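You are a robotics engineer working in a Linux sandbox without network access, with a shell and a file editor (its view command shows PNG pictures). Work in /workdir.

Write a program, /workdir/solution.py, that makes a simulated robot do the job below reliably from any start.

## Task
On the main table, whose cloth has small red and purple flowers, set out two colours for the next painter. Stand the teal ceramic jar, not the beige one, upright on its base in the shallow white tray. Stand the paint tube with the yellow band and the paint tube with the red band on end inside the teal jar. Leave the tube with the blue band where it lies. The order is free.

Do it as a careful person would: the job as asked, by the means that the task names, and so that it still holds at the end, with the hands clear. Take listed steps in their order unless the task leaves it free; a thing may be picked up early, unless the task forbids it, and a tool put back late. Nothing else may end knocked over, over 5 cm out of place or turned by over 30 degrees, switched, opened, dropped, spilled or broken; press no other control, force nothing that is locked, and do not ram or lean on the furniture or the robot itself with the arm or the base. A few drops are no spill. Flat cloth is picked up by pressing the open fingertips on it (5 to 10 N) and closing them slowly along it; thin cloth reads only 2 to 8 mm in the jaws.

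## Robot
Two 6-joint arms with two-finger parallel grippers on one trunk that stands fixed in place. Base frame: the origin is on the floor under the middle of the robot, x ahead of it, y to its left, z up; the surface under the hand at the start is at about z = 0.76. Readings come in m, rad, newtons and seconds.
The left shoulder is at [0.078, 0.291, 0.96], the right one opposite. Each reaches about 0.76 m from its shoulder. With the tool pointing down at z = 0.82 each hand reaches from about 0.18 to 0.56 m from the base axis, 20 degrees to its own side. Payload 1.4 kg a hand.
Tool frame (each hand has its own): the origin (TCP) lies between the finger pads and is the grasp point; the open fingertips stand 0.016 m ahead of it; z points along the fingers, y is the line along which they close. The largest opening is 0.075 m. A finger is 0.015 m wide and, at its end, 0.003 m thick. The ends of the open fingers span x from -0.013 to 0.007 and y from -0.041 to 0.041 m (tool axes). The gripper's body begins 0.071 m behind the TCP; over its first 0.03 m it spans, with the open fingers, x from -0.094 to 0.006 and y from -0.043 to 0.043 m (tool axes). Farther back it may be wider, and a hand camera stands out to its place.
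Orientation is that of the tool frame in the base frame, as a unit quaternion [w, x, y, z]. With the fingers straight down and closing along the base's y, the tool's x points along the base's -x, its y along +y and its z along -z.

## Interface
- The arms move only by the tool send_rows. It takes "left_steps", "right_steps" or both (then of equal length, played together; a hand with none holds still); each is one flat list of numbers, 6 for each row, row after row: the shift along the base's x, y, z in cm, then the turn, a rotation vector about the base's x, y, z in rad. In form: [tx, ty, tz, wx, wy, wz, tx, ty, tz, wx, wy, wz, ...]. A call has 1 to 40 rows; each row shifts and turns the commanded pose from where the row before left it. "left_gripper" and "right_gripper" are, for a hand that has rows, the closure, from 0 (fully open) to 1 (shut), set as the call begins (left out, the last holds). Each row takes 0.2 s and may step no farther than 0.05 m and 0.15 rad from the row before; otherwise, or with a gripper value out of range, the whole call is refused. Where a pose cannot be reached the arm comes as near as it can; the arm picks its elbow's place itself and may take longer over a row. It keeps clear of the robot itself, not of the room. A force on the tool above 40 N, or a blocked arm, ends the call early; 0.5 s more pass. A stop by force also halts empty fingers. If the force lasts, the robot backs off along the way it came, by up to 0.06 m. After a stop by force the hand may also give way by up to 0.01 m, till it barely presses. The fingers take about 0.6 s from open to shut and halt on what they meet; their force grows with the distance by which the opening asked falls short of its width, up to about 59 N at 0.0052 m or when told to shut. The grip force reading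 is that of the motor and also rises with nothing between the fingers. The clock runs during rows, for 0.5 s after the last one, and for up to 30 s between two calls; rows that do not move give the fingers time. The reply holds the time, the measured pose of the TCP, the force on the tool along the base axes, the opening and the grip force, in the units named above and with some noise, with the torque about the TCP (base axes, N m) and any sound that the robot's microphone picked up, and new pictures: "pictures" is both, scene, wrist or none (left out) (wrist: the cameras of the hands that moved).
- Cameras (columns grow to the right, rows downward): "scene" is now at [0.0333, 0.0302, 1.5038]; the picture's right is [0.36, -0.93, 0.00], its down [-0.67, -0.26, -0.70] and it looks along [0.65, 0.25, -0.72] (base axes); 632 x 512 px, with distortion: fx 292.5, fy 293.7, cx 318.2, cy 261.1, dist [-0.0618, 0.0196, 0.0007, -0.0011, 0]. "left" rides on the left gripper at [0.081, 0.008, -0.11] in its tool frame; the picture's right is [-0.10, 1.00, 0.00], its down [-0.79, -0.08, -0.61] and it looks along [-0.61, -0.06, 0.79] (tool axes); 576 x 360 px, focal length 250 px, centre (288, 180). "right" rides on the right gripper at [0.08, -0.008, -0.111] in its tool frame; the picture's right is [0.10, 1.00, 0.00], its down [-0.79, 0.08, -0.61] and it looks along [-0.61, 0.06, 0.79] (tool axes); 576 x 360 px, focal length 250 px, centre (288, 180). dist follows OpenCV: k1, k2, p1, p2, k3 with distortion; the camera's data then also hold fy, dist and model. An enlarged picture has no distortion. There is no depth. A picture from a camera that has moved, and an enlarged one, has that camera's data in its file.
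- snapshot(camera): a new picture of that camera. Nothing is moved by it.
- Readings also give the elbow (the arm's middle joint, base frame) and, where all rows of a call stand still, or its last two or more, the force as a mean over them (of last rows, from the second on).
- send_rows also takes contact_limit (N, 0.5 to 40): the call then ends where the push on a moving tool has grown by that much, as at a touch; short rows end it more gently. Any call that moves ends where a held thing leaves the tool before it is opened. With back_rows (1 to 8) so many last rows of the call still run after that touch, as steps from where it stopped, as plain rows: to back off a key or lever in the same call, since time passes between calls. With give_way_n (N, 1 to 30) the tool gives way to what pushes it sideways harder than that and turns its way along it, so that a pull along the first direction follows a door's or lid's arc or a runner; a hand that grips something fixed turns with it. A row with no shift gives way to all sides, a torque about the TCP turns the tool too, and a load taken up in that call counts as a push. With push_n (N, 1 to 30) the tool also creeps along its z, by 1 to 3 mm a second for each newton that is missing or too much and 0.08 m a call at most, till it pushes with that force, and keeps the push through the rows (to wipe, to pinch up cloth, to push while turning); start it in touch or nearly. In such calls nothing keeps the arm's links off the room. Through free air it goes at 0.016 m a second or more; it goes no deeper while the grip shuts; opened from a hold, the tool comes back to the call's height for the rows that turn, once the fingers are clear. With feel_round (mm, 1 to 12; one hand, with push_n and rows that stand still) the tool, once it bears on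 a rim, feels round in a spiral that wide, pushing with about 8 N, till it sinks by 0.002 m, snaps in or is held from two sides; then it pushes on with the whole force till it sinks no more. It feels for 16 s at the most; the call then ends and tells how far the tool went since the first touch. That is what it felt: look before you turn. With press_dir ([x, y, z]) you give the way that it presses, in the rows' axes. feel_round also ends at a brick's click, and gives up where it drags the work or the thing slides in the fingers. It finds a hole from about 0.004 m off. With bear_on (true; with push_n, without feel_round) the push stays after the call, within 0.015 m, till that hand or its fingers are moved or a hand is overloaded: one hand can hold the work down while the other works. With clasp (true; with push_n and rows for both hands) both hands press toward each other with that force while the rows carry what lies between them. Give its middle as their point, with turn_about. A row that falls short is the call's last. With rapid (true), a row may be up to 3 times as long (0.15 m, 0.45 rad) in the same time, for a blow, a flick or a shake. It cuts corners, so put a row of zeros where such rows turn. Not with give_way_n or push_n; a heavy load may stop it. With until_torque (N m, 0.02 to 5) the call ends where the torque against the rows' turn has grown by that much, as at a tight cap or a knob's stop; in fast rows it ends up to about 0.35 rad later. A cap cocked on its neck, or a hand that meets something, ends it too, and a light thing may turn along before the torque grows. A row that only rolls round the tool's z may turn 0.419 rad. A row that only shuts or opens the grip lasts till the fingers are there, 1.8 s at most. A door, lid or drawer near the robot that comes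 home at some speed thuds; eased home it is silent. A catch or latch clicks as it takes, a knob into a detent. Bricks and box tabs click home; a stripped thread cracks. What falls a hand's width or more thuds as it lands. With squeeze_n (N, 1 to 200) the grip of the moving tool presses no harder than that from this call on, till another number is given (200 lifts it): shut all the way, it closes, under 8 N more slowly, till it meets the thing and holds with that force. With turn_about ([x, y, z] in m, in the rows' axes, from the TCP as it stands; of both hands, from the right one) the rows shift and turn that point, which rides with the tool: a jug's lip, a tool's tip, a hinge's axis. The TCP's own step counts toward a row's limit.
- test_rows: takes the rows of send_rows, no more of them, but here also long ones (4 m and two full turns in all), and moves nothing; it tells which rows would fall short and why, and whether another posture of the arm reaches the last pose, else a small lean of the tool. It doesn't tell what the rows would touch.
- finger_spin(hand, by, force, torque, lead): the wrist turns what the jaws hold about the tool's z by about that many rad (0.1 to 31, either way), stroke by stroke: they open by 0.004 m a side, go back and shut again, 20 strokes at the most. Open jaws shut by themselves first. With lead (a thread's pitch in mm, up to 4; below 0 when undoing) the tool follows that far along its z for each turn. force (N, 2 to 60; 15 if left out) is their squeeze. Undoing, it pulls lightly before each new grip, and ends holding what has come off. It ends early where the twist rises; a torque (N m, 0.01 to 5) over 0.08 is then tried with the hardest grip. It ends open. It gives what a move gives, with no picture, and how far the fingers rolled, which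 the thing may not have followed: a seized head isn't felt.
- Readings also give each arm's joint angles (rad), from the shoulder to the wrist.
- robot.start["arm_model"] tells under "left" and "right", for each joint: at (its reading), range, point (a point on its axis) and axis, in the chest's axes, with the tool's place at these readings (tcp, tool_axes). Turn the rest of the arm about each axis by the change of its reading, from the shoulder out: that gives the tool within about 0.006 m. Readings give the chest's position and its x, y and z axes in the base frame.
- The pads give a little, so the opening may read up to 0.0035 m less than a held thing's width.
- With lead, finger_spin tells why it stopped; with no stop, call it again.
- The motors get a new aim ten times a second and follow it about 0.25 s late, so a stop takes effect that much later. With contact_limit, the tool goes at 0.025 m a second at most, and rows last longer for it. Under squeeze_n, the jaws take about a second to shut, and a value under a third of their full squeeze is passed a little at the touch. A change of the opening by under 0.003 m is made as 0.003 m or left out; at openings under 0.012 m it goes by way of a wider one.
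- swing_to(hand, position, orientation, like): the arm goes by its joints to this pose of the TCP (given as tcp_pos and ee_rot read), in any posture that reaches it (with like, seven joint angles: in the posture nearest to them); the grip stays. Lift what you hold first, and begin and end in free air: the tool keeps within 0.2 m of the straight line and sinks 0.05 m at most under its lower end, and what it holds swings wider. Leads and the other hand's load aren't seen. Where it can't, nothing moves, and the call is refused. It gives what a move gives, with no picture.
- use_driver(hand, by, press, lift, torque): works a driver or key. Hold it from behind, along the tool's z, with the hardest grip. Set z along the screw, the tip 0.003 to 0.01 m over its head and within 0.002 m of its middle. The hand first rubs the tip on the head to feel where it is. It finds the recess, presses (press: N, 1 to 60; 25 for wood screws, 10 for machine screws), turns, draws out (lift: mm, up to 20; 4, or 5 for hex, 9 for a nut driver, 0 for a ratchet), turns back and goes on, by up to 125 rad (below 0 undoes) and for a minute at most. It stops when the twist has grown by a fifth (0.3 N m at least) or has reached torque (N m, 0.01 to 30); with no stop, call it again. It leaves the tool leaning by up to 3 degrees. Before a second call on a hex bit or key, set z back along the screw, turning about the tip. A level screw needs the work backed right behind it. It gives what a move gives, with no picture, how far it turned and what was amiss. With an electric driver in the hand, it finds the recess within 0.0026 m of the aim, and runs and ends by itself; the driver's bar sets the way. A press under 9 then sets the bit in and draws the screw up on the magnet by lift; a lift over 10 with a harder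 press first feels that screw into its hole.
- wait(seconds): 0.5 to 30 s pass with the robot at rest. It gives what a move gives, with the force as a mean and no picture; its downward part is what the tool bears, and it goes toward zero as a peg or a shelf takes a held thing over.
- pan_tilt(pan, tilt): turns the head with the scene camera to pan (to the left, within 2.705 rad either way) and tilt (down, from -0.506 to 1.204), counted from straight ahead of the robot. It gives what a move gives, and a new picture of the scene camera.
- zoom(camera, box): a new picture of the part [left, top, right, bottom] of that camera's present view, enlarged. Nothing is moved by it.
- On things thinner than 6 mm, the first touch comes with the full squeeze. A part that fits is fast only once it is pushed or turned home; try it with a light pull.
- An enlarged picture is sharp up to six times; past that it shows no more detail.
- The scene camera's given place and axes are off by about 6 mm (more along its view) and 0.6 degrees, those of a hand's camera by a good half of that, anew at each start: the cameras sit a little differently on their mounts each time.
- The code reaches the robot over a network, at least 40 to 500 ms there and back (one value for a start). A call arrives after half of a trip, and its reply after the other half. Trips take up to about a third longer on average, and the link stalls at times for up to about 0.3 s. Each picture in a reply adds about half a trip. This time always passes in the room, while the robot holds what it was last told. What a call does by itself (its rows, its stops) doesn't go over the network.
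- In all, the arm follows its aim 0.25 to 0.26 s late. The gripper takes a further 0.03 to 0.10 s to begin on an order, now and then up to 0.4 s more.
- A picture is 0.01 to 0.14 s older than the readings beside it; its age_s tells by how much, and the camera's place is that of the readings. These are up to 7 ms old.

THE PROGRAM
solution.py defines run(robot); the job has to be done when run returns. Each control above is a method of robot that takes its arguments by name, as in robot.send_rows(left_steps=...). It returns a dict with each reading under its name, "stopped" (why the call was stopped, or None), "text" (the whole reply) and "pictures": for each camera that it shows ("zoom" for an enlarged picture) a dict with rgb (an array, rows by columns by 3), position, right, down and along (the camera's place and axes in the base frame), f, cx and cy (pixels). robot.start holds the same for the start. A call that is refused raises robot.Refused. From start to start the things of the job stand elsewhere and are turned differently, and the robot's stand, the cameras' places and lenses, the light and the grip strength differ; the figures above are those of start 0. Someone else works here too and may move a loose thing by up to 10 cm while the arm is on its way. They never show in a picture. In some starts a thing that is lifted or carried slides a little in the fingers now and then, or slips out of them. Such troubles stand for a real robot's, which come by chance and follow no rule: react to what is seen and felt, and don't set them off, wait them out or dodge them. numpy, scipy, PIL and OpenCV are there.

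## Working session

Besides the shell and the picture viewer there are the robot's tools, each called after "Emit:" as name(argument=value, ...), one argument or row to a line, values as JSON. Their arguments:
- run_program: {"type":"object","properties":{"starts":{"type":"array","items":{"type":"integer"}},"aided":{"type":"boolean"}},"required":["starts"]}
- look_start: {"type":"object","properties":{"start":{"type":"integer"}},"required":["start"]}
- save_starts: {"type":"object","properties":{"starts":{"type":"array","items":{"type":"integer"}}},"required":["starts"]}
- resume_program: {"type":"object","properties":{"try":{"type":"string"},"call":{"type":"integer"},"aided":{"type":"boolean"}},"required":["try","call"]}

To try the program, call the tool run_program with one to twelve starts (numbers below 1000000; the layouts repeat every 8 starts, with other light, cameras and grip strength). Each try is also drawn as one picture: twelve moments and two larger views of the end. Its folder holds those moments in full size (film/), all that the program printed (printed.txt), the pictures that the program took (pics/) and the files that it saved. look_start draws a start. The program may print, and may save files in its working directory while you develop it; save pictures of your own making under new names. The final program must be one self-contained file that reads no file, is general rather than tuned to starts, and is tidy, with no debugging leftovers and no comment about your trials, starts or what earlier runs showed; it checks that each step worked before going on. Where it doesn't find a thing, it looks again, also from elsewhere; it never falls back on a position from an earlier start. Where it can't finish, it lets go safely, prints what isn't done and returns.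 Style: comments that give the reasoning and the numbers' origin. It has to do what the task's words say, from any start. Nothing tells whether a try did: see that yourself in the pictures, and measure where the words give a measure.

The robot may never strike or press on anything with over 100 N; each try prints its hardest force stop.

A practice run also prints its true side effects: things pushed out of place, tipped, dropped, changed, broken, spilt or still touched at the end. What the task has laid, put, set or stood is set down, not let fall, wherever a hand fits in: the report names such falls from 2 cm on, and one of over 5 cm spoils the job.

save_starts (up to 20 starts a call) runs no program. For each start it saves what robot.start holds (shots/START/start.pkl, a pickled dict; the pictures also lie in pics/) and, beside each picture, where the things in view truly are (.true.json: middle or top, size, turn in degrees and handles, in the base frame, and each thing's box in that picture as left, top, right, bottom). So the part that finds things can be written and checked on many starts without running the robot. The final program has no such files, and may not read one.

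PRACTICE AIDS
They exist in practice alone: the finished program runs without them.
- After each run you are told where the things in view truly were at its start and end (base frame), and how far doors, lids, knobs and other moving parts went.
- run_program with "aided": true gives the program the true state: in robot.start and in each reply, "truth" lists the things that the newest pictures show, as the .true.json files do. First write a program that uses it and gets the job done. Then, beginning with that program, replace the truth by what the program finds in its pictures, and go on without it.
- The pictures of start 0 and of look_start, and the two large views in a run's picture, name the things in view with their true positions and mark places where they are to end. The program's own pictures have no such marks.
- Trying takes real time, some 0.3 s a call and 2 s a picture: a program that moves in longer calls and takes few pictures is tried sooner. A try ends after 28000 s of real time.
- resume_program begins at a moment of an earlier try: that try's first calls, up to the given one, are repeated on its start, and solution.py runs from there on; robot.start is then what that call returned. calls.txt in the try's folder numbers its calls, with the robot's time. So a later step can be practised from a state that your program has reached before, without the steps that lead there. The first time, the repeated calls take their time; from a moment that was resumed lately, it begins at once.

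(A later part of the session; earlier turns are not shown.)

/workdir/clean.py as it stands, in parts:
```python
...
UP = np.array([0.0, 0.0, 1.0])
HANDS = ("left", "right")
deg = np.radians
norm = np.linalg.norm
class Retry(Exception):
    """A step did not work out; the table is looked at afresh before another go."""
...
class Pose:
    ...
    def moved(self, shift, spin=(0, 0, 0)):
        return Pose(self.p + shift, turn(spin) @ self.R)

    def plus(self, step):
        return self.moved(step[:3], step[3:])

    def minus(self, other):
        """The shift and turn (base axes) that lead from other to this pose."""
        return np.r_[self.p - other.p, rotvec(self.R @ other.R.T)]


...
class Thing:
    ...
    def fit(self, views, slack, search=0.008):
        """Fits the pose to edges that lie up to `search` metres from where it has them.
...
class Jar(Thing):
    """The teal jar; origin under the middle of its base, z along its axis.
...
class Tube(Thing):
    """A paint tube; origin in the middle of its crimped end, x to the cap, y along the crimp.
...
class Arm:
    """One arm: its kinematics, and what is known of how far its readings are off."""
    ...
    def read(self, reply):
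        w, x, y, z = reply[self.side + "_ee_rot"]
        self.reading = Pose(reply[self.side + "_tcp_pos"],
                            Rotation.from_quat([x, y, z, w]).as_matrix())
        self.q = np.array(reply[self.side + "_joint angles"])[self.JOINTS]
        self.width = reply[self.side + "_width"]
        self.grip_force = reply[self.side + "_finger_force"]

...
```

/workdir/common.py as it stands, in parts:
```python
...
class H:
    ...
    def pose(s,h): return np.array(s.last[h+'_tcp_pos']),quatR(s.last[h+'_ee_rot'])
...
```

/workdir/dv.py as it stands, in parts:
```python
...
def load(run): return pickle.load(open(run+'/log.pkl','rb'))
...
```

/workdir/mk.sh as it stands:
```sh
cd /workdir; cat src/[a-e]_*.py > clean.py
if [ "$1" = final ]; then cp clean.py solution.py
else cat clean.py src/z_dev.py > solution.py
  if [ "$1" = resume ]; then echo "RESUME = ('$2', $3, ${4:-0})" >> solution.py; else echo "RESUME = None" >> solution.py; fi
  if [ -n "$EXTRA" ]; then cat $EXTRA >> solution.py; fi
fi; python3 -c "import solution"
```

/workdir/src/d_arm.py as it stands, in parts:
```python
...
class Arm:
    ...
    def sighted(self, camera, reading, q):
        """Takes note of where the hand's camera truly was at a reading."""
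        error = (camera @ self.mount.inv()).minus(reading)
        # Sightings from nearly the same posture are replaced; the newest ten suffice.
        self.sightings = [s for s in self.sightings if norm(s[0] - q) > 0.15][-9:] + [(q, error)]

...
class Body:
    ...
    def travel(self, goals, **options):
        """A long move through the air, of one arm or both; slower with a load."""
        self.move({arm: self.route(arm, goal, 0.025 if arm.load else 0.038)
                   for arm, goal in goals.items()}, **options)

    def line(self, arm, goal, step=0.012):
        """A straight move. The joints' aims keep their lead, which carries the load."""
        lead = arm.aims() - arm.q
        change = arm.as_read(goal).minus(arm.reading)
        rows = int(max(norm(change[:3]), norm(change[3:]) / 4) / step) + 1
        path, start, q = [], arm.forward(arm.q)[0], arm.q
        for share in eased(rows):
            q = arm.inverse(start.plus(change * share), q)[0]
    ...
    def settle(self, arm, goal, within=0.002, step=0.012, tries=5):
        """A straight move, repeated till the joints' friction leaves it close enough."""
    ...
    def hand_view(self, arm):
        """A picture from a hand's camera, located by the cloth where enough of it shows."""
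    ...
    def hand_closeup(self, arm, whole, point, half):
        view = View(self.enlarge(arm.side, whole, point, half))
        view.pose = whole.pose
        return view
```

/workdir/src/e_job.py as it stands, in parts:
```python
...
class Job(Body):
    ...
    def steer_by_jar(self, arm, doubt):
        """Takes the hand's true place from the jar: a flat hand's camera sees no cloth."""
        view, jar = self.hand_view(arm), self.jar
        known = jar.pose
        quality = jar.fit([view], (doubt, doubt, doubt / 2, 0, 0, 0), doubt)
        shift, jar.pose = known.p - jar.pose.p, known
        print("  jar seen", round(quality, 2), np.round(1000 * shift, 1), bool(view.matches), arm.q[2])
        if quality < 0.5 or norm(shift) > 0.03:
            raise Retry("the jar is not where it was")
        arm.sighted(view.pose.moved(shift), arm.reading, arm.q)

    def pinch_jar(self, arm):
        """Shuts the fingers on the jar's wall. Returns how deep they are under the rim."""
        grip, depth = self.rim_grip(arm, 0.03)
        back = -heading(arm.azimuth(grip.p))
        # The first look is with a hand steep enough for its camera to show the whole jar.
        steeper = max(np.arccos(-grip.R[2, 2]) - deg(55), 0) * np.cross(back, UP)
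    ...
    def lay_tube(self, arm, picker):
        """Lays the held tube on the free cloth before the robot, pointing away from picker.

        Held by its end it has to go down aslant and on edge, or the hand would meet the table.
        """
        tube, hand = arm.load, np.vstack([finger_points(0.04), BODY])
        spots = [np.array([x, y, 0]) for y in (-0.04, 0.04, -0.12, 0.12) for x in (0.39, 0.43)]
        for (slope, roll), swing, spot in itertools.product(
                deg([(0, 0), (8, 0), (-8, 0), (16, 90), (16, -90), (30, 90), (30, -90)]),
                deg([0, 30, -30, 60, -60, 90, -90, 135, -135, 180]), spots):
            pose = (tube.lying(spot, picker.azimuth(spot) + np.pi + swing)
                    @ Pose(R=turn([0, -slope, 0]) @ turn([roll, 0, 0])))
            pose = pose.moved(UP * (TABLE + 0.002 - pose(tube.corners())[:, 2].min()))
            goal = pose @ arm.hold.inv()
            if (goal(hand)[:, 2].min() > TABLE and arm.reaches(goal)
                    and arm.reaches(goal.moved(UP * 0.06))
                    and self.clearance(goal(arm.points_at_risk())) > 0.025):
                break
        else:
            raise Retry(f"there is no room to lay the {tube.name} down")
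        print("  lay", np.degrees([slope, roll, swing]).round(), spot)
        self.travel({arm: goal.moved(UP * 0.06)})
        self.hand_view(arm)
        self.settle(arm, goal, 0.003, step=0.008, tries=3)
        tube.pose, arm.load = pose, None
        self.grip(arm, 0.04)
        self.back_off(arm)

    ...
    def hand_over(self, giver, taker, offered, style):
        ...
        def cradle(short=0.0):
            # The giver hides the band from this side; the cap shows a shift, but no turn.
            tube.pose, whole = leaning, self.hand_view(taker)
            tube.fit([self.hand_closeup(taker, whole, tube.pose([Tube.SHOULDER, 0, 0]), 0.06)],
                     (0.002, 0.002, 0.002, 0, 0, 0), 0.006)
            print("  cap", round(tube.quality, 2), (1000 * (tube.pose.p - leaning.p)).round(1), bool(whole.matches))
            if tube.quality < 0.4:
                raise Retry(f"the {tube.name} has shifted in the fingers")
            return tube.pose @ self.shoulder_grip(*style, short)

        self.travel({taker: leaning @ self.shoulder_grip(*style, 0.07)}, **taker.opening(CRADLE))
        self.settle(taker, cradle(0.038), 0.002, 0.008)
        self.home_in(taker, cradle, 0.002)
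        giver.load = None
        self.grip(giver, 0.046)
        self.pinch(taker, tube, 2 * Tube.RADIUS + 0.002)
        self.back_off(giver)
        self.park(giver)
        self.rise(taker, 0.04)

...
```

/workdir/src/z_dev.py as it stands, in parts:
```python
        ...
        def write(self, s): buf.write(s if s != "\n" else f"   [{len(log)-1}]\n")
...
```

```bash
cd /workdir && ls runs | tail -40 && for r in runs/088*; do echo $r; grep -E "jar seen|tilt|miss \[|width|Setback" $r/out.txt | head -40; done 2>/dev/null | cut -c1-110 | head -260
```

```text
079_start31
079_start32
079_start33
079_start34
079_start35
079_start36
079_start37
079_start38
080_start35
081_start35
082_start37
083_start32
084_start39
084_start40
084_start41
084_start42
084_start43
084_start44
084_start45
084_start46
084_start47
084_start48
085_start20
085_start40
085_start45
085_start47
086_start47
087_start47
088_start45
088_start47
088_start49
088_start50
088_start51
088_start52
088_start53
088_start54
088_start55
088_start56
088_start57
088_start58
runs/088_start45
  tilt 66 0.013 0.62 0.0164 0.0   [21]
  jar seen 0.89 [-2.3 -0.4  1.5] True 1.232   [23]
  tilt 66 0.013 0.62 0.0164 0.0   [23]
  jar seen 0.42 [ 64.4 -25.7  -5.7] False 1.253   [25]
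Setback: the jar is not where it was   [25]
  tilt 78 -0.0059 0.55 0.0064 0.0   [33]
  jar seen 0.77 [-4.6  0.6  2.8] True 0.927   [35]
  tilt 78 -0.0066 0.53 0.0062 0.0   [35]
  jar seen 0.95 [-11.9   2.6  -2.1] False 1.243   [37]
  tilt 79 -0.0109 0.5 0.0052 0.0   [37]
  jar seen 1.0 [ 3.8 -0.2 -1.5] False 0.522   [39]
  tilt 78 -0.0087 0.5 0.0057 0.0   [39]
  jar seen 0.96 [ 0.5 -0.6 -0.8] False 0.504   [41]
  miss [-0.9  1.7  0.2]   [41]
  width 0.0023 51.1   [42]
  tilt 67 0.012 0.62 0.0156 0.0   [57]
  jar seen 0.86 [-2.9 -0.5  1.6] True 1.232   [59]
  tilt 67 0.012 0.62 0.0156 0.0   [59]
  jar seen 0.78 [ 8.9 -2.2  1.2] False 1.232   [61]
  tilt 66 0.013 0.62 0.0164 0.0   [61]
  jar seen 0.77 [ 3.8 -4.2  1.8] False 0.518   [66]
  tilt 66 0.013 0.62 0.0164 0.0   [66]
  jar seen 0.89 [ 0.9 -0.7  0.4] False 0.642   [68]
  miss [-3.1 -0.6 -0.3]   [68]
  width 0.0083 51.2   [69]
  tilt 59 0.017 0.8 0.0227 0.0   [83]
  jar seen 0.84 [-2.3 -0.9  1.7] True 1.461   [85]
  tilt 59 0.017 0.8 0.0227 0.0   [85]
  jar seen 0.88 [ 0.7 -1.3  0.9] True 1.309   [87]
  tilt 59 0.017 0.8 0.0227 0.0   [87]
  jar seen 0.92 [-1.6 -1.4  0.5] False 0.738   [89]
  tilt 59 0.017 0.8 0.0227 0.0   [89]
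  jar seen 0.86 [ 1.8 -0.2 -0.2] False 0.833   [93]
  miss [-1.5  0.3  3.7]   [93]
  width 0.0104 51.1   [94]
  tilt 58 0.017 0.8 0.024 0.0   [109]
  jar seen 0.82 [-3.1 -0.7  1.7] True 1.475   [111]
  tilt 58 0.017 0.8 0.024 0.0   [111]
  jar seen 0.85 [ 0.4 -0.9  1. ] True 1.283   [113]
  tilt 58 0.017 0.8 0.024 0.0   [113]
runs/088_start47
  tilt 67 0.012 0.62 0.0156 0.0   [21]
  jar seen 0.94 [-2.1  0.1  1.6] True 1.223   [23]
  tilt 67 0.012 0.62 0.0156 0.0   [23]
  jar seen 0.88 [-14.3   9.9  -0.2] False 1.237   [25]
  tilt 70 0.008 0.62 0.0124 0.0   [25]
  jar seen 0.92 [ 6.8 -2.1 -1. ] False 0.637   [27]
  tilt 68 0.01 0.62 0.014 0.0   [27]
  jar seen 0.83 [-0.8 -3.8 -2.6] False 0.689   [30]
  miss [1.6 5.  3.6]   [30]
  width 0.007 50.2   [31]
  tilt 58 0.017 0.8 0.024 0.0   [48]
  jar seen 0.92 [ 6.5 -4.1 -0.2] False 1.499   [50]
  tilt 58 0.017 0.8 0.024 0.0   [50]
  jar seen 0.92 [ 5.2 -2.3 -0.2] False 1.311   [52]
  tilt 58 0.017 0.8 0.024 0.0   [52]
  jar seen 0.9 [ 4.2 -1.6  2.3] False 0.773   [54]
  tilt 56 0.017 0.8 0.0254 0.0   [54]
  jar seen 0.96 [ 1.6 -2.7  0.5] False 0.84   [56]
  miss [-1.6  3.5 -1.8]   [56]
  width 0.0084 50.0   [57]
runs/088_start49
  tilt 67 0.012 0.62 0.0156 0.0   [21]
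  jar seen 0.87 [-3.1  0.1  1.7] True 1.197   [23]
  tilt 68 0.011 0.62 0.0147 0.0   [23]
  jar seen 0.86 [ 0.4 -1.2  0.6] False 1.237   [25]
  tilt 68 0.011 0.62 0.0147 0.0   [25]
  jar seen 0.79 [-0.9 -3.1 -2.9] False 0.637   [27]
  tilt 68 0.011 0.62 0.0147 0.0   [27]
  jar seen 0.89 [ 0.1 -1.4  0.4] False 0.644   [30]
  miss [-0.4  1.1 -1.5]   [30]
  width 0.0077 53.3   [31]
  tilt 56 0.017 0.8 0.0254 0.0   [48]
  jar seen 0.86 [-2.4 -0.1  1.7] True 1.527   [50]
  tilt 56 0.017 0.8 0.0254 0.0   [50]
  jar seen 0.94 [-0.9 -0.8  1.2] True 1.302   [52]
  tilt 56 0.017 0.8 0.0254 0.0   [52]
  jar seen 0.98 [ 0.2 -1.3  1.2] True 0.717   [54]
  tilt 56 0.017 0.8 0.0254 0.0   [54]
  jar seen 0.97 [ 0.5 -1.5 -0.1] False 0.845   [57]
  miss [-0.9  1.6 -1.8]   [57]
  width 0.0088 52.1   [58]
runs/088_start50
  tilt 69 0.009 0.62 0.0132 0.0   [21]
  jar seen 0.95 [-3.7  0.2  1.8] True 1.15   [23]
  tilt 71 0.007 0.62 0.0117 0.0   [23]
  jar seen 0.57 [ 55.8 -10.3   3.3] False 1.257   [25]
Setback: the jar is not where it was   [25]
  tilt 80 -0.013 0.5 0.0046 0.004   [33]
  jar seen 0.87 [-5.   1.   1.8] True 0.84   [35]
  tilt 80 -0.013 0.5 0.0046 0.007   [35]
  jar seen 1.0 [-20.8   9.5   0.2] False 1.262   [37]
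  tilt 80 -0.013 0.5 0.0046 0.02   [37]
  jar seen 0.98 [-1.6  1.  -1.9] False 0.534   [39]
  tilt 80 -0.013 0.5 0.0046 0.023   [39]
Setback: the jar is out of reach   [39]
  tilt 80 -0.013 0.5 0.0046 0.023   [47]
  jar seen 0.85 [-5.6  1.2  2.1] True 1.021   [49]
  tilt 80 -0.013 0.5 0.0046 0.022   [49]
  jar seen 0.7 [20.8 -1.7  2.9] False 1.213   [51]
  tilt 80 -0.013 0.5 0.0046 0.017   [51]
  jar seen 1.0 [-5.6 -2.2 -0.3] False 0.518   [57]
  tilt 80 -0.013 0.5 0.0046 0.021   [57]
Setback: the jar is out of reach   [57]
  tilt 80 -0.013 0.5 0.0046 0.021   [65]
  jar seen 0.83 [-5.4  1.2  2. ] True 1.012   [67]
  tilt 80 -0.013 0.5 0.0046 0.018   [67]
  jar seen 0.73 [7.4 1.3 2.2] False 1.333   [69]
  tilt 80 -0.013 0.5 0.0046 0.017   [69]
  jar seen 0.98 [-5.   0.4 -2. ] False 0.492   [73]
  tilt 80 -0.013 0.5 0.0046 0.02   [73]
Setback: the jar is out of reach   [73]
  tilt 80 -0.013 0.5 0.0046 0.02   [80]
  jar seen 0.84 [-5.3  1.1  2. ] True 1.012   [82]
  tilt 80 -0.013 0.5 0.0046 0.018   [82]
  jar seen 0.71 [3.9 0.5 1.5] False 1.361   [85]
  tilt 80 -0.013 0.5 0.0046 0.017   [85]
  jar seen 0.97 [-5.5 -0.5 -1.5] False 0.503   [89]
  tilt 80 -0.013 0.5 0.0046 0.021   [89]
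Setback: the jar is out of reach   [89]
  tilt 80 -0.013 0.5 0.0046 0.021   [96]
  jar seen 0.86 [-5.7  1.3  2. ] True 1.012   [98]
  tilt 80 -0.013 0.5 0.0046 0.018   [98]
runs/088_start51
  tilt 68 0.011 0.62 0.0147 0.0   [21]
  jar seen 0.93 [-3.8  1.3  2.4] True 1.213   [23]
  tilt 68 0.011 0.62 0.0147 0.0   [23]
  jar seen 0.84 [-12.6   9.3  -1.3] False 1.248   [25]
  tilt 70 0.008 0.62 0.0124 0.0   [25]
  jar seen 0.92 [ 6.9 -1.4 -0.6] False 0.623   [27]
  tilt 68 0.01 0.62 0.014 0.0   [27]
  jar seen 0.84 [-1.  -3.8 -2.5] False 0.618   [30]
  miss [-0.9  6.3  1.9]   [30]
  width 0.0064 58.7   [31]
  tilt 61 0.017 0.8 0.0214 0.0   [47]
  jar seen 0.93 [-2.1  0.7  2. ] True 1.442   [49]
  tilt 61 0.017 0.8 0.0214 0.0   [49]
  jar seen 0.7 [  9.7  -4.  -10.7] False 1.321   [51]
  tilt 59 0.017 0.8 0.0227 0.0   [51]
  jar seen 0.93 [ 3.6 -1.3  5.7] False 0.747   [53]
  tilt 59 0.017 0.8 0.0227 0.0   [53]
  jar seen 0.96 [ 1.8 -2.1  1. ] False 0.812   [55]
  miss [-4.   3.4 -2.1]   [55]
  width 0.0086 59.5   [56]
  tilt 55 0.017 0.8 0.0267 0.0   [69]
  jar seen 0.87 [-2.2  0.9  2.2] True 1.546   [71]
  tilt 55 0.017 0.8 0.0267 0.0   [71]
  jar seen 0.91 [0.3 0.5 1.2] True 1.262   [73]
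  tilt 55 0.017 0.8 0.0267 0.0   [73]
  jar seen 0.91 [ 1.4 -0.2  0.6] False 0.728   [75]
  tilt 55 0.017 0.8 0.0267 0.0   [75]
  jar seen 0.96 [ 1.6 -0.7  1.5] True 0.822   [78]
  miss [-0.4  1.6  0.1]   [78]
  width 0.0106 58.8   [79]
runs/088_start52
  tilt 66 0.013 0.62 0.0164 0.0   [21]
  jar seen 0.96 [-3.6  0.9  2.1] True 1.251   [23]
  tilt 66 0.013 0.62 0.0164 0.0   [23]
  jar seen 0.9 [ 4.4 -3.6 -0.1] False 1.236   [25]
  tilt 65 0.014 0.62 0.0173 0.0   [25]
  jar seen 0.97 [-4.7 -2.2 -2.6] False 0.559   [28]
  tilt 66 0.013 0.62 0.0164 0.0   [28]
  jar seen 0.99 [ 1.5 -0.8 -0.1] False 0.668   [32]
  miss [-2.   0.8  2.8]   [32]
  width 0.0093 51.9   [33]
  tilt 56 0.017 0.8 0.0254 0.0   [48]
  jar seen 0.21 [-13.5   5.3  16. ] True 1.527   [50]
Setback: the jar is not where it was   [50]
  tilt 55 0.017 0.8 0.0267 0.0   [58]
  jar seen 0.84 [-3.9  1.3  2.1] True 1.569   [60]
  tilt 55 0.017 0.8 0.0267 0.0   [60]
  jar seen 0.83 [ 1.7 -0.5  1.1] True 1.278   [62]
  tilt 55 0.017 0.8 0.0267 0.0   [62]
  jar seen 0.92 [ 2.  -1.1  1. ] True 0.698   [64]
  tilt 55 0.017 0.8 0.0267 0.0   [64]
  jar seen 0.88 [0.  1.2 0.3] False 0.84   [68]
  miss [-0.6 -0.6  2. ]   [68]
  width 0.0099 51.6   [69]
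Setback: a move ended early (stopped in row 3 (left hand): the held thing left the tool; the commanded pose is
  tilt 62 0.017 0.8 0.0202 0.0   [82]
  jar seen 0.84 [-1.3  0.3  1.5] True 1.454   [84]
  tilt 61 0.017 0.8 0.0214 0.0   [84]
  jar seen 0.68 [2.5 0.1 0.5] False 1.325   [86]
  tilt 61 0.017 0.8 0.0214 0.0   [86]
  jar seen 0.68 [3.8 1.2 0.2] False 0.75   [88]
  tilt 59 0.017 0.8 0.0227 0.0   [88]
  jar seen 0.96 [ 0.  -0.  -0.1] False 0.789   [90]
  miss [-1.3 -0.3 -2.1]   [90]
  width 0.0083 52.0   [91]
  tilt 53 0.017 0.8 0.0282 0.0   [108]
  jar seen 0.83 [-1.4  1.   1.8] True 1.552   [110]
  tilt 53 0.017 0.8 0.0282 0.0   [110]
  jar seen 0.85 [ 0.1 -1.3  1.3] True 1.269   [112]
  tilt 53 0.017 0.8 0.0282 0.0   [112]
  jar seen 0.88 [ 0.5  0.9 -0.2] False 0.665   [114]
runs/088_start53
  tilt 66 0.013 0.62 0.0164 0.0   [21]
  jar seen 0.89 [-1.9  0.1  1.3] True 1.239   [23]
  tilt 66 0.013 0.62 0.0164 0.0   [23]
  jar seen 0.84 [ 2.3 -1.2 -0.3] False 1.239   [25]
  tilt 65 0.014 0.62 0.0173 0.0   [25]
  jar seen 0.75 [-0.4 -2.9 -1.9] False 0.517   [27]
  tilt 66 0.013 0.62 0.0164 0.0   [27]
  jar seen 0.91 [ 0.5 -1.8 -0.4] False 0.689   [31]
  miss [-0.7  3.2  3. ]   [31]
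  width 0.009 51.3   [32]
  tilt 52 0.017 0.8 0.0297 0.0   [49]
  jar seen 0.0 [0. 0. 0.] False 1.543   [51]
Setback: the jar is not where it was   [51]
  tilt 59 0.017 0.8 0.0227 0.0   [58]
  jar seen 0.9 [ 0.4 -0.3  0.7] True 1.468   [60]
  tilt 59 0.017 0.8 0.0227 0.0   [60]
  jar seen 0.8 [1.6 0.  0.1] False 1.29   [62]
  tilt 59 0.017 0.8 0.0227 0.0   [62]
  jar seen 0.81 [-0.7  1.4  0.1] False 0.733   [64]
  tilt 59 0.017 0.8 0.0227 0.0   [64]
  jar seen 0.97 [ 0.4 -1.  -0. ] False 0.813   [66]
  miss [-0.6  1.2 -0.1]   [66]
  width 0.009 50.7   [67]
  tilt 55 0.017 0.8 0.0267 0.0   [84]
  jar seen 0.88 [-0.5  0.4  1.2] True 1.56   [86]
  tilt 55 0.017 0.8 0.0267 0.0   [86]
  jar seen 0.9 [1.6 0.1 0.6] True 1.293   [88]
  tilt 55 0.017 0.8 0.0267 0.0   [88]
  jar seen 0.91 [ 0.   0.9 -0.4] False 0.707   [90]
  tilt 55 0.017 0.8 0.0267 0.0   [90]
  jar seen 0.99 [0.  0.2 0.5] False 0.813   [92]
  miss [-0.6  0.5 -1.3]   [92]
  width 0.0085 50.8   [93]
runs/088_start54
  tilt 68 0.011 0.62 0.0147 0.0   [21]
  jar seen 0.93 [-2.8  0.5  1.4] True 1.196   [23]
  tilt 68 0.011 0.62 0.0147 0.0   [23]
  jar seen 0.51 [ 3.1 -1.4 -5.4] False 1.241   [25]
  tilt 68 0.011 0.62 0.0147 0.0   [25]
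  jar seen 0.75 [ 0.4 -3.2  4.2] False 0.627   [27]
  tilt 67 0.012 0.62 0.0156 0.0   [27]
  jar seen 0.93 [ 0.4 -1.2  0.3] False 0.607   [29]
  miss [-0.9  2.8 -3.6]   [29]
  width 0.0073 57.8   [30]
  tilt 55 0.017 0.8 0.0267 0.0   [43]
  jar seen 0.9 [-1.1  0.5  1. ] True 1.536   [45]
  tilt 55 0.017 0.8 0.0267 0.0   [45]
  jar seen 0.92 [ 1.4 -0.5  0.5] True 1.267   [47]
  tilt 55 0.017 0.8 0.0267 0.0   [47]
  jar seen 0.91 [ 0.1  0.  -0.8] False 0.716   [49]
  tilt 55 0.017 0.8 0.0267 0.0   [49]
  jar seen 0.94 [-0.6 -0.5  0.7] False 0.801   [51]
  miss [ 0.1  1.7 -1.4]   [51]
  width 0.0086 57.8   [52]
Setback: the yellow tube has shifted in the fingers   [109]
Setback: the hand's way would run into the table   [123]
runs/088_start55
  tilt 67 0.012 0.62 0.0156 0.0   [21]
  jar seen 0.91 [-4.2  1.4  2.4] True 1.204   [23]
  tilt 68 0.011 0.62 0.0147 0.0   [23]
  jar seen 0.93 [ 3.3 -0.7 -0.6] False 1.257   [25]
  tilt 67 0.012 0.62 0.0156 0.0   [25]
  jar seen 0.82 [ 0.5 -2.6 -2.2] False 0.6   [27]
```

```bash
cd /workdir && cat t47.py; cat dv.py | head -60; cat show.sh; ls runs/088_start50
```

```text
from dv import *
import sys
F=fits('runs/'+sys.argv[1]); calls=[int(a) for a in sys.argv[2:]]
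ims=[]
for c in calls:
    fs=[f for f in F if f['call']==c]
    if not fs: print('none',c); continue
    f=max(fs,key=lambda f:f['q']); print(c,f['by'],f['q']); ims.append(showfit(f))
save('m.png',ims,3,1.0 if len(ims)<7 else 0.9)
import pickle,numpy as np,cv2
import clean as S
from clean import *
np.set_printoptions(precision=4,suppress=True,linewidth=190)
def draw(view,things,im=None,col=(255,0,255)):
    im=view.rgb.copy() if im is None else im
    for t in things:
        if t.pose is None: continue
        if isinstance(t,Tray): L=[t.rim(25)[0]]
        else: L=[o[1][o[2]] for o in t.outlines(view)]
        if isinstance(t,Tube): L.append(t.section(0))
        for P in L:
            for u,v in view.project(t.pose(P)): cv2.circle(im,(int(round(u*4)),int(round(v*4))),3,col,-1,shift=2)
    return im
def grey(a): return np.dstack([(np.clip(a,0,1)*255).astype(np.uint8)]*3)
def save(name,ims,cols=3,scale=1.0):
    h=max(i.shape[0] for i in ims); w=max(i.shape[1] for i in ims); rows=-(-len(ims)//cols)
    M=np.zeros((rows*h,cols*w,3),np.uint8)
    for k,i in enumerate(ims): M[k//cols*h:k//cols*h+i.shape[0],k%cols*w:k%cols*w+i.shape[1]]=i
    cv2.imwrite(name,cv2.resize(M,None,fx=scale,fy=scale,interpolation=cv2.INTER_AREA)[...,::-1])
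def load(run): return pickle.load(open(run+'/log.pkl','rb'))
def pic(L,i):
    p=L[i][2]['pictures']; return View(p[list(p)[0]])
class Replay:
    Refused=RuntimeError
    def __init__(s,L): s.L=L; s.start=L[0][2]; s.i=0
    def __getattr__(s,name):
        def call(**kw):
            s.i+=1
            if s.i>=len(s.L) or s.L[s.i][0]!=name: raise StopIteration(f'{s.i} {name}')
            return s.L[s.i][2]
        return call
def calibrated(L):
    J=Job(Replay(L)); J.calibrate(); return J
def sview(J,L,i):
    p=L[i][2]['pictures']; return J.scene_view(p[list(p)[0]])
def mkview(rgb,K,p,R):
    v=View.__new__(View); v.rgb,v.K,v.pose,v.size,v.cues=rgb,K,Pose(p,R),rgb.shape[1::-1],{}; return v
def mkthing(name): return Jar() if 'jar' in name else Tray() if 'tray' in name else Tube(name.split()[0])
def fits(run): return load(run)[0][1]['fits']
def showfit(f,k=-1):
    v=mkview(*f['views'][k]); t=mkthing(f['name']); t.pose=Pose(*f['before']); im=draw(v,[t],col=(255,255,0)); t.pose=Pose(*f['after']); return draw(v,[t],im)
# show.sh RUN FROM TO
grep -v "route\|hands\|offer" runs/$1/out.txt | sed 's/; the commanded.*one)*//' | awk -v a=$2 -v b=$3 '{n=$NF; gsub(/[][]/,"",n); if (n+0>=a && n+0<=b) print}' | cut -c1-190
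calls.txt
film
film.png
log.pkl
out.txt
pics
printed.txt
solution.py
```

```bash
cd /workdir && bash mk.sh && python3 t47.py 088_start50 35 37 39 49 51 57
```

```text
35 steer_by_jar 0.8673469387755102
37 steer_by_jar 1.0
39 steer_by_jar 0.9841269841269841
49 steer_by_jar 0.8543689320388349
51 steer_by_jar 0.6964285714285714
57 steer_by_jar 1.0
```

View /workdir/m.png

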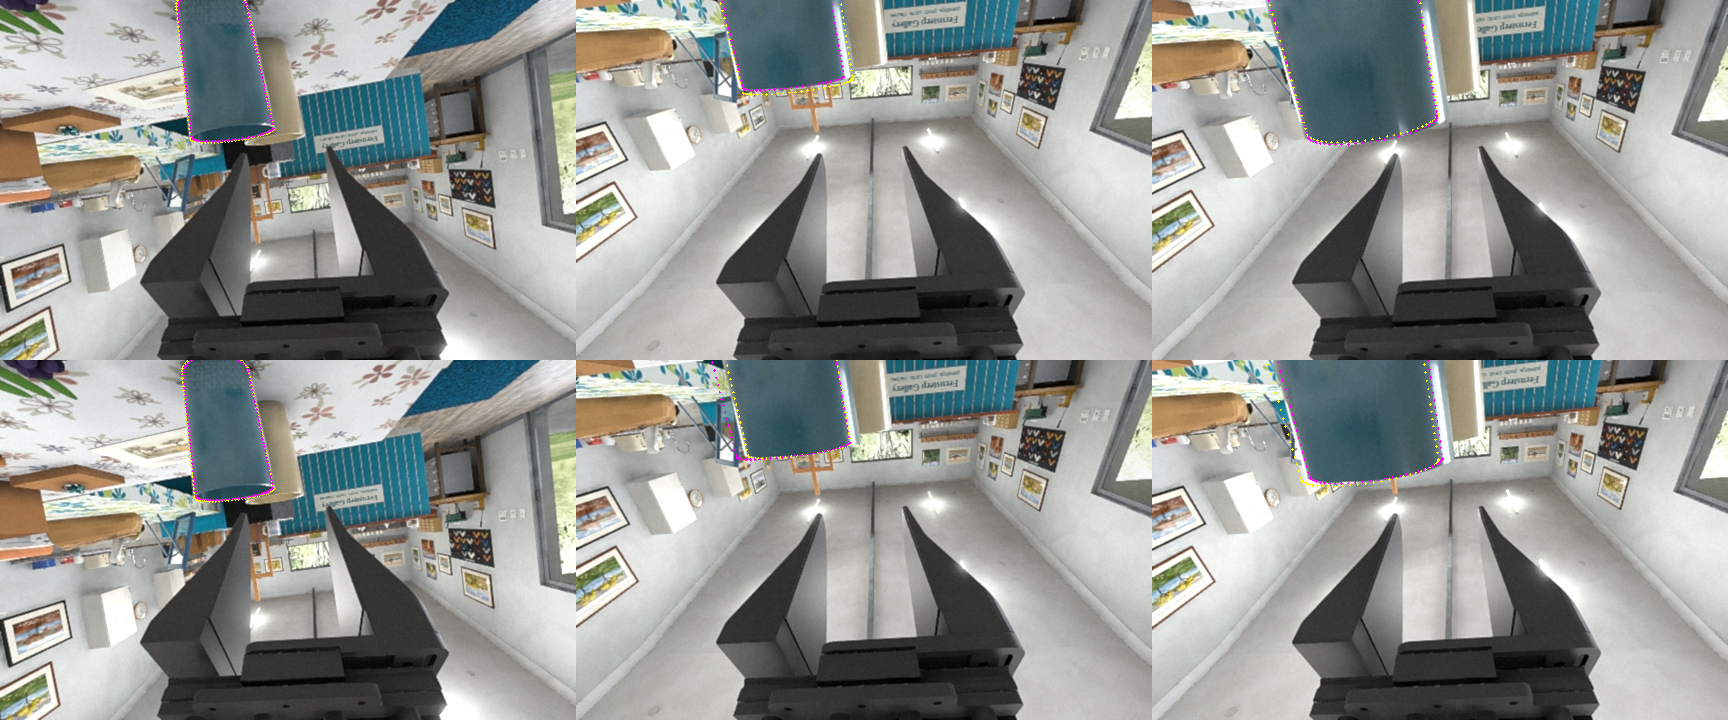

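```bash
cd /workdir && cat t54.py; cat > t60.py <<'EOF'
from dv import *
import glob,sys
for run in sorted(glob.glob('runs/088*')):
    L=load(run); arms=[Arm(L[0][2],s) for s in HANDS]; out=[]
    for i,(name,kw,r) in enumerate(L[1:],1):
        if 'left_width' in r:
            for a in arms: a.read(r)
        for a in arms:
            rows=np.reshape(kw.get(a.side+'_steps',[]),(-1,6))
            c0=a.command
            for row in rows: a.command=a.command.plus(row/[100,100,100,1,1,1])
            if len(rows) and (r['stopped'] or 'out of reach' in r['text']): a.command=a.reading; out.append(f'STOP{i}')
            elif len(rows) and len(rows)<40 and norm(a.command.p-c0.p)>0.12:
                d=a.command.minus(a.reading); out.append(f"{a.side[0]}{norm(d[:3])*1000:.0f}/{norm(d[3:])*1000:.0f}")
    print(run,' '.join(out))
EOF
python3 t60.py
```

```text
from dv import *
import sys
L=load('runs/'+sys.argv[1]); side=sys.argv[4]; a=Arm(L[0][2],side); cmd=a.command
for i in range(1,int(sys.argv[3])+1):
    n,kw,r=L[i]
    if n=='send_rows':
        for row in np.reshape(kw.get(side+'_steps',[]),(-1,6)): cmd=cmd.plus(row/[100,100,100,1,1,1])
        a.read(r)
        if r['stopped'] or 'out of reach' in r['text']: cmd=a.reading
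        if i>=int(sys.argv[2]) and side+'_steps' in kw:
            print(i,len(kw[side+'_steps'])//6,(1000*a.reading.p).round(1),'lead',(1000*cmd.minus(a.reading)).round(),a.q.round(3),(a.inverse(cmd,a.q)[0]-a.q).round(3),r[side+'_force'],r['stopped'] or '')
print(a.low,a.high)
runs/088_start45 l2/7 r2/5 l2/7 r2/7 l4/7 r4/7 l5/5 l3/1 l6/5 l3/8 l4/5 l3/2 l4/14 l5/10 l3/11 l3/6 l5/17 l43/130 l3/6 r4/11 r7/21 l3/12 l5/17 l4/17 l5/15 l3/17 l5/19 l3/17 r2/8 l3/5 l3/17 l2/10 r6/10 r8/18 l2/12 r3/7 l3/3 l3/13 l3/12
runs/088_start47 l1/8 r0/11 l2/8 r2/4 l3/7 r4/9 l4/5 l4/9 l6/10 l51/148 l5/9 r5/4 r9/19 l3/11 r2/6 l4/3 l4/10 l5/10 r6/7 r8/19 l3/10 r4/12 l5/3 l3/12 l4/13
runs/088_start49 l1/11 r2/6 l1/9 r3/7 l3/6 r3/9 l5/3 l3/7 l3/5 l47/137 l4/8 r6/5 r7/27 r3/8 r5/5 l3/5 r2/9 l6/7 l4/10 l5/8 r5/6 r8/16 l5/14 r1/12 l5/9 l4/10 l6/14
runs/088_start50 l1/7 r1/7 l3/5 r2/10 l3/9 r3/12 l5/7 l3/3 l5/10 l4/7 l4/8 l3/4 l5/5 l3/1 l4/7 l4/7 l5/6 l4/6
runs/088_start51 l1/7 r2/7 l2/9 r2/9 l2/4 r3/4 l5/6 l2/2 l6/8 l3/3 l5/11 l40/113 l2/5 r6/9 r9/20 l2/14 r4/3 l3/5 l5/18 l1/9 r5/7 STOP215 r9/14 l2/9 r3/3 l3/9 l4/4 l1/17
runs/088_start52 l2/6 r1/6 l1/10 r3/9 l3/5 r3/10 l5/7 l2/7 l5/8 l3/9 l5/3 STOP75 l4/4 l4/3 l3/4 l4/6 l46/130 l3/8 r5/6 r10/20 l3/13 r3/6 l4/11 l4/12 l4/9 r5/4 r9/19 l2/8 r3/9 l3/8 l5/11 l3/12
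runs/088_start53 l2/9 r3/7 l2/5 r2/5 l3/6 r3/8 l6/7 l3/6 l5/8 l4/7 l7/11 l3/3 l5/4 l45/134 l2/3 r2/5 r8/20 l3/11 r2/8 l1/3 l5/15 l3/7 r4/9 r8/17 l2/12 r5/10 l3/6 l6/14 l3/9
runs/088_start54 l2/9 r2/13 l2/6 r3/9 l3/8 r3/9 l5/6 l3/2 l4/11 l48/140 l3/3 r6/11 r8/18 l3/14 l2/14 l2/14 r3/13 l3/5 l5/11 l2/11 r7/10 r7/16 l3/11 r4/6 l4/8 l6/14 l3/9
runs/088_start55 l1/12 r1/11 l2/6 r2/5 l3/12 r3/9 l4/5 l4/11 l6/9 l49/136 l6/9 r5/10 r8/13 l3/10 r3/7 l5/8 l4/13 l5/13 r6/5 r7/15 l3/9 r2/9 l5/11 l4/11 l4/13
runs/088_start56 l1/9 r1/8 l2/9 r2/10 l3/3 r4/9 l6/4 l3/9 l4/6 STOP58 l16/45 l33/99 r5/10 r10/21 l32/95 l31/92 r3/5 r4/2 l31/97 l30/89 l33/80 l28/89
runs/088_start57 r2/7 l3/7 r3/6 l3/5 r5/7 l3/3 l4/6 l4/10 l47/137 l4/6 r4/8 r7/26 r5/10 r4/9 l3/11 r2/11 l3/4 l3/11 l4/11 r3/9 STOP228 l5/11 r3/8 l6/15 l3/3 l4/18
runs/088_start58 l2/12 r1/10 l2/4 r2/7 l4/6 r3/5 l5/4 l2/10 l4/8 l47/135 l2/2 r4/9 r8/14 l3/6 r3/7 l3/7 l2/12 l2/9 r4/4 r9/15 l1/9 r2/6 l3/8 l4/15 l3/6
```

```bash
cd /workdir && cat > t61.py <<'EOF'
from dv import *
for run,i in (('088_start56',58),('088_start52',75),('088_start51',215),('088_start57',228)):
    L=load('runs/'+run); print(run, L[i][2]['text'][:900]); print()
EOF
python3 t61.py; python3 t54.py 088_start56 52 72 left | cut -c1-260; bash show.sh 088_start56 50 75
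```

```text
088_start56 t: 111.3
left_tcp_pos: [0.7373, 0.2086, 0.9132]
left_ee_rot: [0.494, 0.082, 0.865, 0.007]
left_force: [-0.8, 0.0, -1.4]
left_torque: [0.1, -0.14, 0.04]
left_width: 0.0091
left_finger_force: 58.4
left_joint angles: [0.154, 1.044, 0.0, 0.843, 0.22, 1.634, -0.072]
left_elbow: [0.305, 0.2618, 1.093]
right_tcp_pos: [0.2384, -0.4723, 1.0031]
right_ee_rot: [0.142, 0.348, 0.925, -0.056]
right_force: [-0.8, 0.2, -1.2]
right_torque: [0.01, 0.01, 0.02]
right_width: 0.0749
right_finger_force: 0.1
right_joint angles: [-0.766, -0.204, 0.0, 1.908, 1.131, 1.56, -0.045]
right_elbow: [0.0361, -0.2769, 1.219]
left joints allow a turn about the tool's z of: [1.92, -2.094]
chest position: [0.0001, 0.0, 0.96]
chest axes: [[1.0, 0.0, -0.0001], [0.0, 1.0, 0.0], [0.0001, 0.0, 1.0]]
head pan, tilt: [0.002, 0.902]
stops so far: 1
stopped in row 5 (left hand): the arm was blocked; the commanded pose is now the meas

088_start52 t: 145.1
left_tcp_pos: [0.7297, 0.1163, 1.0003]
left_ee_rot: [0.577, 0.124, 0.802, -0.093]
left_force: [-0.9, 0.3, -0.2]
left_torque: [-0.03, -0.01, -0.03]
left_width: 0.0
left_finger_force: 40.4
left_joint angles: [0.255, 0.909, 0.0, 0.916, 0.066, 1.517, -0.01]
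left_elbow: [0.281, 0.242, 1.1219]
right_tcp_pos: [0.2574, -0.4661, 0.9999]
right_ee_rot: [0.103, 0.351, 0.929, -0.056]
right_force: [0.4, 0.1, 0.7]
right_torque: [-0.01, -0.02, 0.01]
right_width: 0.0749
right_finger_force: 0.1
right_joint angles: [-0.679, -0.098, 0.0, 1.824, 1.183, 1.613, 0.04]
right_elbow: [0.0561, -0.296, 1.2231]
left joints allow a turn about the tool's z of: [1.92, -2.094]
chest position: [0.0001, -0.0001, 0.9599]
chest axes: [[1.0, 0.0, 0.0], [0.0, 1.0, 0.0], [0.0, 0.0, 1.0]]
head pan, tilt: [-0.002, 0.899]
stopped in row 3 (left hand): the held thing left the tool; the commanded pose is now the measured on

088_start51 t: 415.7
left_tcp_pos: [0.243, 0.4769, 1.0027]
left_ee_rot: [0.123, -0.355, 0.924, 0.07]
left_force: [0.7, -0.6, -0.3]
left_mean force: [0.48, -0.08, 0.26]
left_torque: [0.05, -0.05, -0.02]
left_width: 0.0749
left_finger_force: 0.1
left_joint angles: [-0.74, -0.155, 0.0, 1.868, 1.148, 1.611, -0.01]
left_elbow: [0.0451, 0.2861, 1.221]
right_tcp_pos: [0.5116, -0.0982, 0.7796]
right_ee_rot: [0.102, -0.005, 0.995, 0.008]
right_force: [1.9, 1.1, 1.5]
right_mean force: [1.88, 0.58, 0.74]
right_torque: [0.04, 0.06, 0.01]
right_width: 0.0272
right_finger_force: 6.6
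right_joint angles: [0.408, 1.03, 0.0, 1.07, 0.846, 1.635, 0.391]
right_elbow: [0.2858, -0.2019, 1.096]
right joints allow a turn about the tool's z of: [1.571, -2.443]
chest position: [-0.0001, -0.0, 0.96]
chest axes: [[1.0, 0.0, 0.0], [0.0, 1.0, 0.0], [0.0, 0.0, 1.0]]
head pan, tilt: [0.002, 0.901]
stopped in row 3 (right hand): the

088_start57 t: 350.9
left_tcp_pos: [0.2603, 0.4677, 0.9994]
left_ee_rot: [0.11, -0.325, 0.939, 0.032]
left_force: [0.4, 0.9, -0.8]
left_torque: [-0.03, 0.03, 0.0]
left_width: 0.0749
left_finger_force: 0.1
left_joint angles: [-0.703, -0.084, 0.0, 1.813, 1.182, 1.55, -0.035]
left_elbow: [0.058, 0.299, 1.2229]
right_tcp_pos: [0.4861, -0.0313, 0.8346]
right_ee_rot: [0.07, 0.14, 0.986, 0.054]
right_force: [-0.1, -1.1, -0.6]
right_torque: [-0.05, 0.0, 0.0]
right_width: 0.027
right_finger_force: 5.1
right_joint angles: [0.501, 0.988, 0.0, 0.937, 1.038, 1.567, 0.782]
right_elbow: [0.2711, -0.1849, 1.1049]
right joints allow a turn about the tool's z of: [1.222, -2.967]
chest position: [0.0, -0.0, 0.9601]
chest axes: [[1.0, 0.0, 0.0], [0.0, 1.0, 0.0], [0.0, 0.0, 1.0]]
head pan, tilt: [0.0, 0.901]
stopped in row 8 (right hand): the held thing left the tool; the commanded pose is now the measured one

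52 11 [748.7 204.9 898.3] lead [ -1.  -0. -12.   3.  15.  -0.] [ 0.152  1.107  0.799  0.173  1.621 -0.054] [ 0.002  0.019  0.001 -0.003  0.002  0.   ] [-3.3, -0.5, 1.4] 
53 2 [748.  205.2 894.6] lead [ -1.  -0. -11.   4.  13.   1.] [ 0.152  1.108  0.81   0.168  1.621 -0.056] [ 0.002  0.017  0.003 -0.007  0.002  0.001] [0.0, 0.2, 1.9] 
55 3 [747.2 203.4 892.7] lead [ -0.   2. -10.  15.   9.   1.] [ 0.154  1.108  0.813  0.166  1.616 -0.045] [-0.     0.017  0.    -0.005  0.007 -0.01 ] [-9.3, 1.7, 1.0] 
56 5 [749.6 204.6 896.8] lead [  14.   -2.   34.  -11. -105.    5.] [ 0.152  1.107  0.812  0.154  1.616 -0.054] [ 0.002 -0.016 -0.02  -0.068  0.009 -0.003] [-16.5, 1.6, -3.7] 
57 8 [749.3 206.  915.8] lead [  13.   -3.   64.  -31. -150.    3.] [ 0.154  1.07   0.827  0.152  1.63  -0.063] [ 0.001 -0.059 -0.019 -0.074  0.001  0.009] [9.2, -0.8, -4.9] 
58 5 [737.3 208.6 913.2] lead [0. 0. 0. 0. 0. 0.] [ 0.154  1.044  0.843  0.22   1.634 -0.072] [ 0.     0.001 -0.003  0.004  0.     0.001] [-0.8, 0.0, -1.4] stopped in row 5 (left hand): the arm was blocked; the commanded pose is now the measured one
62 4 [735.4 209.2 913.5] lead [  3.  -1.  23.  -7. -40.   1.] [ 0.154  1.04   0.841  0.236  1.634 -0.072] [ 0.001 -0.028 -0.005 -0.009  0.003  0.002] [-4.5, 0.8, -5.8] 
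63 4 [739.7 208.7 925.4] lead [  1.  -1.  34. -12. -50.   0.] [ 0.154  1.035  0.826  0.225  1.639 -0.073] [ 0.001 -0.051  0.002 -0.001 -0.001  0.004] [10.3, -1.7, -4.7] 
64 16 [593.5 193.8 948.8] lead [  0.  -4.  15. -18. -39. -14.] [ 0.206  0.401  1.813 -0.14   1.593 -0.035] [ 0.004 -0.028  0.012 -0.024 -0.013  0.004] [5.5, -1.1, -4.8] 
65 2 [593.2 190.6 947.2] lead [  1.  -4.   9. -14. -23. -13.] [ 0.209  0.403  1.827 -0.166  1.585 -0.035] [ 0.003 -0.014  0.005 -0.014 -0.014  0.004] [1.4, -0.5, -3.5] 
66 2 [593.1 190.7 946.6] lead [  1.  -5.   2. -14. -11. -13.] [ 0.209  0.403  1.829 -0.166  1.585 -0.035] [ 0.003  0.001  0.001 -0.013 -0.016  0.004] [0.0, 0.8, -3.0] 
69 8 [591.3 190.5 911.2] lead [  2.  -4.  -1.  -6.  -7. -14.] [ 0.211  0.461  1.89  -0.274  1.585 -0.035] [ 0.002  0.011 -0.002 -0.017 -0.011 -0.   ] [0.6, 0.2, -1.5] 
70 7 [593.4 190.3 902.1] lead [  1.  -3.  -7.   4.   5. -11.] [ 0.209  0.487  1.902 -0.318  1.585 -0.035] [ 0.004  0.019 -0.001 -0.013 -0.007 -0.006] [-0.8, -0.1, 0.6] 
71 5 [592.5 190.1 900.2] lead [-19.   2. -40.  30. 120. -12.] [ 0.209  0.487  1.906 -0.318  1.585 -0.033] [ 0.004  0.045  0.015  0.063 -0.007 -0.008] [0.7, 1.0, 2.4] 
72 3 [591.9 190.  899.8] lead [-19.   2. -40.  30. 120. -12.] [ 0.209  0.487  1.909 -0.321  1.583 -0.033] [ 0.004  0.045  0.012  0.066 -0.005 -0.008] [2.5, 0.0, 1.5] 
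[-2.5831 -1.5359  0.4    -1.5359  0.0349 -2.0595] [3.0194 2.0595 3.0543 1.5359 3.1067 2.0595]
  jar seen 0.98 [-1.5  1.3  0.3] False 0.733   [51]
  tilt 56 0.017 0.8 0.0254 0.0   [51]
  jar seen 0.94 [ 1.3 -0.3  0.7] False 0.81   [54]
  miss [-2.1  0.5 -1.9]   [54]
  width 0.0091 59.4   [55]
  stopped stopped in row 5 (left hand): the arm was blocked   [58]
Setback: a move ended early (stopped in row 5 (left hand): the arm was blocked   [58]
  recover left teal jar 0.0091 58.6 [0.7497 0.2141 0.8985]   [59]
  recover right None 0.0749 0.0 [ 0.2505 -0.4719  0.9993]   [59]
  held 0.92 [-0.  2. -2. 28. -2.  0.] 0.0091   [60]
  head 0.73 [ -8.  -3.   7.  -2. -50.   0.] [0.7258 0.1818 0.7854] [-0.0353 -0.062   0.9975]   [61]
  held 0.94 [  2.  -0.   0.   1. -12.  -0.] 0.0089   [67]
  head 0.71 [-0. -2.  2. -9. 17.  0.] [0.5916 0.1585 0.8135] [-0.0134  0.0092  0.9999]   [68]
  tray 0.81 [0.5887 0.1602 0.76  ]   [68]
  down [  0.  -1.   4. -12.  -7.  -2.]   [71]
```

```bash
cd /workdir && rm -rf src_bak5 && cp -r src src_bak5 && python3 - <<'EOF'
import re
def sub(path, a, b):
    s=open(path).read(); assert s.count(a)==1,(path,a,s.count(a)); open(path,'w').write(s.replace(a,b))
sub('src/d_arm.py','''                   for arm, goal in goals.items()}, **options)
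''','''                   for arm, goal in goals.items()}, **options)
        # A stop under load leaves the robot's aim off the command. Friction alone leaves a
        # light hand within 10 mm and 0.03 rad of it; past that, the reading is the better guess.
        for arm in goals:
            lead = arm.command.minus(arm.reading)
            if not isinstance(arm.load, Jar) and (norm(lead[:3]) > 0.015 or norm(lead[3:]) > 0.04):
                print("  anchored", (1000 * lead).round())
                arm.command = arm.reading
''')
sub('src/e_job.py','''        known = jar.pose
        quality = jar.fit([view], (doubt, doubt, doubt / 2, 0, 0, 0), doubt)
        shift, jar.pose = known.p - jar.pose.p, known
        print("  jar seen", round(quality, 2), np.round(1000 * shift, 1), bool(view.matches), arm.q[2])
        if quality < 0.5 or norm(shift) > 0.03:
            raise Retry("the jar is not where it was")
        arm.sighted(view.pose.moved(shift), arm.reading, arm.q)
''','''        known = jar.pose
        quality = jar.fit([view], (doubt, doubt, doubt / 2, 0, 0, 0), doubt)
        seen, due = (pose(UP * Jar.HEIGHT) - view.pose.p for pose in (jar.pose, known))
        jar.pose = known
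        print("  jar seen", round(quality, 2), np.round(1000 * (due - seen), 1), bool(view.matches), arm.q[2])
        if quality < 0.5 or norm(due - seen) > 0.03:
            raise Retry("the jar is not where it was")
        # Seen from the side, its range rests on its width, which glare on a flank falsifies.
        # The joints tell the range better, so only the direction is taken from the picture.
        if not view.matches:
            seen *= norm(due) / norm(seen)
        arm.sighted(view.pose.moved(due - seen), arm.reading, arm.q)
''')
sub('src/e_job.py','''        for (slope, roll), swing, spot in itertools.product(
                deg([(0, 0), (8, 0), (-8, 0), (16, 90), (16, -90), (30, 90), (30, -90)]),
                deg([0, 30, -30, 60, -60, 90, -90, 135, -135, 180]), spots):
''','''        ways = [(slope, 0) for slope in range(-48, 49, 8)] + [*itertools.product((15, 30), (90, -90))]
        for (slope, roll), swing, spot in itertools.product(
                deg(sorted(ways, key=lambda way: abs(way[0]))),
                deg([0, 30, -30, 60, -60, 90, -90, 135, -135, 180]), spots):
''')
sub('src/e_job.py','''            tube.pose, whole = leaning, self.hand_view(taker)
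            tube.fit([self.hand_closeup(taker, whole, tube.pose([Tube.SHOULDER, 0, 0]), 0.06)],
                     (0.002, 0.002, 0.002, 0, 0, 0), 0.006)
''','''            tube.pose, whole = leaning, self.hand_view(taker)
            slack = 0.002 if whole.matches else 0.006      # by the cloth, or by the joints alone
            tube.fit([self.hand_closeup(taker, whole, tube.pose([Tube.SHOULDER, 0, 0]), 0.06)],
                     (slack, slack, slack, 0, 0, 0), 3 * slack)
''')
sub('src/e_job.py','''            if tube.quality < 0.4:
                raise Retry(f"the {tube.name} has shifted''','''            if tube.quality < 0.25:
                raise Retry(f"the {tube.name} has shifted''')
sub('src/e_job.py','''        self.settle(taker, cradle(0.038), 0.002, 0.008)
''','''        if self.settle(taker, cradle(0.038), 0.002, 0.008) > 0.005:
            raise Retry("the hand does not get to its place")
''')
EOF
bash mk.sh; grep -h "  cap" runs/08[48]*/out.txt | awk '{print $2, $(NF-1)}' | sort | uniq -c | awk '{printf "%s:%s(%s) ", $2,$3,$1}'; echo; bash show.sh 088_start45 160 260 | grep -E "cap|Setback|off"; bash show.sh 088_start54 95 125
```

```text
0.0:False(3) 0.0:True(2) 0.3:False(1) 0.38:True(1) 0.41:True(1) 0.43:True(1) 0.48:True(1) 0.49:True(2) 0.5:True(3) 0.51:True(4) 0.52:True(1) 0.53:True(9) 0.54:True(5) 0.55:True(5) 0.56:True(5) 0.57:True(2) 0.58:True(7) 0.59:True(9) 0.6:True(12) 0.61:True(7) 0.62:True(7) 0.63:True(9) 0.64:True(8) 0.65:True(14) 0.66:True(3) 0.67:False(1) 0.67:True(9) 0.68:True(11) 0.69:True(2) 0.7:True(6) 0.71:True(5) 0.72:True(3) 0.73:False(1) 0.73:True(2) 0.74:True(4) 0.77:True(1) 0.78:True(1) 0.8:True(1) 
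  off [ 1.7  0.9 28.3]   [175]
  off [2.4 2.4 4.5]   [182]
  off [0.5 1.3 1.5]   [188]
  off [2.1 2.2 2.8]   [195]
  off [0.4 0.9 0.5]   [198]
  cap 0.0 [0. 0. 0.] False   [223]
Setback: the yellow tube has shifted in the fingers   [223]
  cap 0.0 [0. 0. 0.] False   [241]
Setback: the yellow tube has shifted in the fingers   [241]
  cap 0.0 [0. 0. 0.] False   [257]
Setback: the yellow tube has shifted in the fingers   [257]
  in air 0.82 2 [-0.4  1.5  0.4] [0.1 1.  0.4] True 0.0273 4.7 0.7   [100]
  in air 0.8 2 [ 0.2 -0.4  1.1] [-0.1 -1.6 -0.6] True 0.0273 4.7 0.5   [106]
  foot [-2.8 -0.5 -0.1]   [106]
  cap 0.38 [-0.  -4.7 -4.1] True   [109]
Setback: the yellow tube has shifted in the fingers   [109]
  recover left None 0.0333 0.1 [0.3235 0.059  0.845 ]   [110]
  recover right yellow tube 0.0273 4.9 [ 0.3821 -0.0068  0.7963]   [110]
  in air 0.82 2 [ 0.1 -0.2  0.2] [-0.8  0.   0.2] True 0.0273 4.3 0.6   [117]
  in air 0.82 2 [ 3.  -1.8  7. ] [-5.7 -7.7  0.3] True 0.0273 4.7 0.7   [123]
  foot [-2.  -3.9  0.7]   [123]
Setback: the hand's way would run into the table   [123]
  recover left None 0.0333 0.0 [0.251  0.4692 0.9992]   [124]
  recover right yellow tube 0.0273 5.1 [ 0.3808 -0.0095  0.792 ]   [124]
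```

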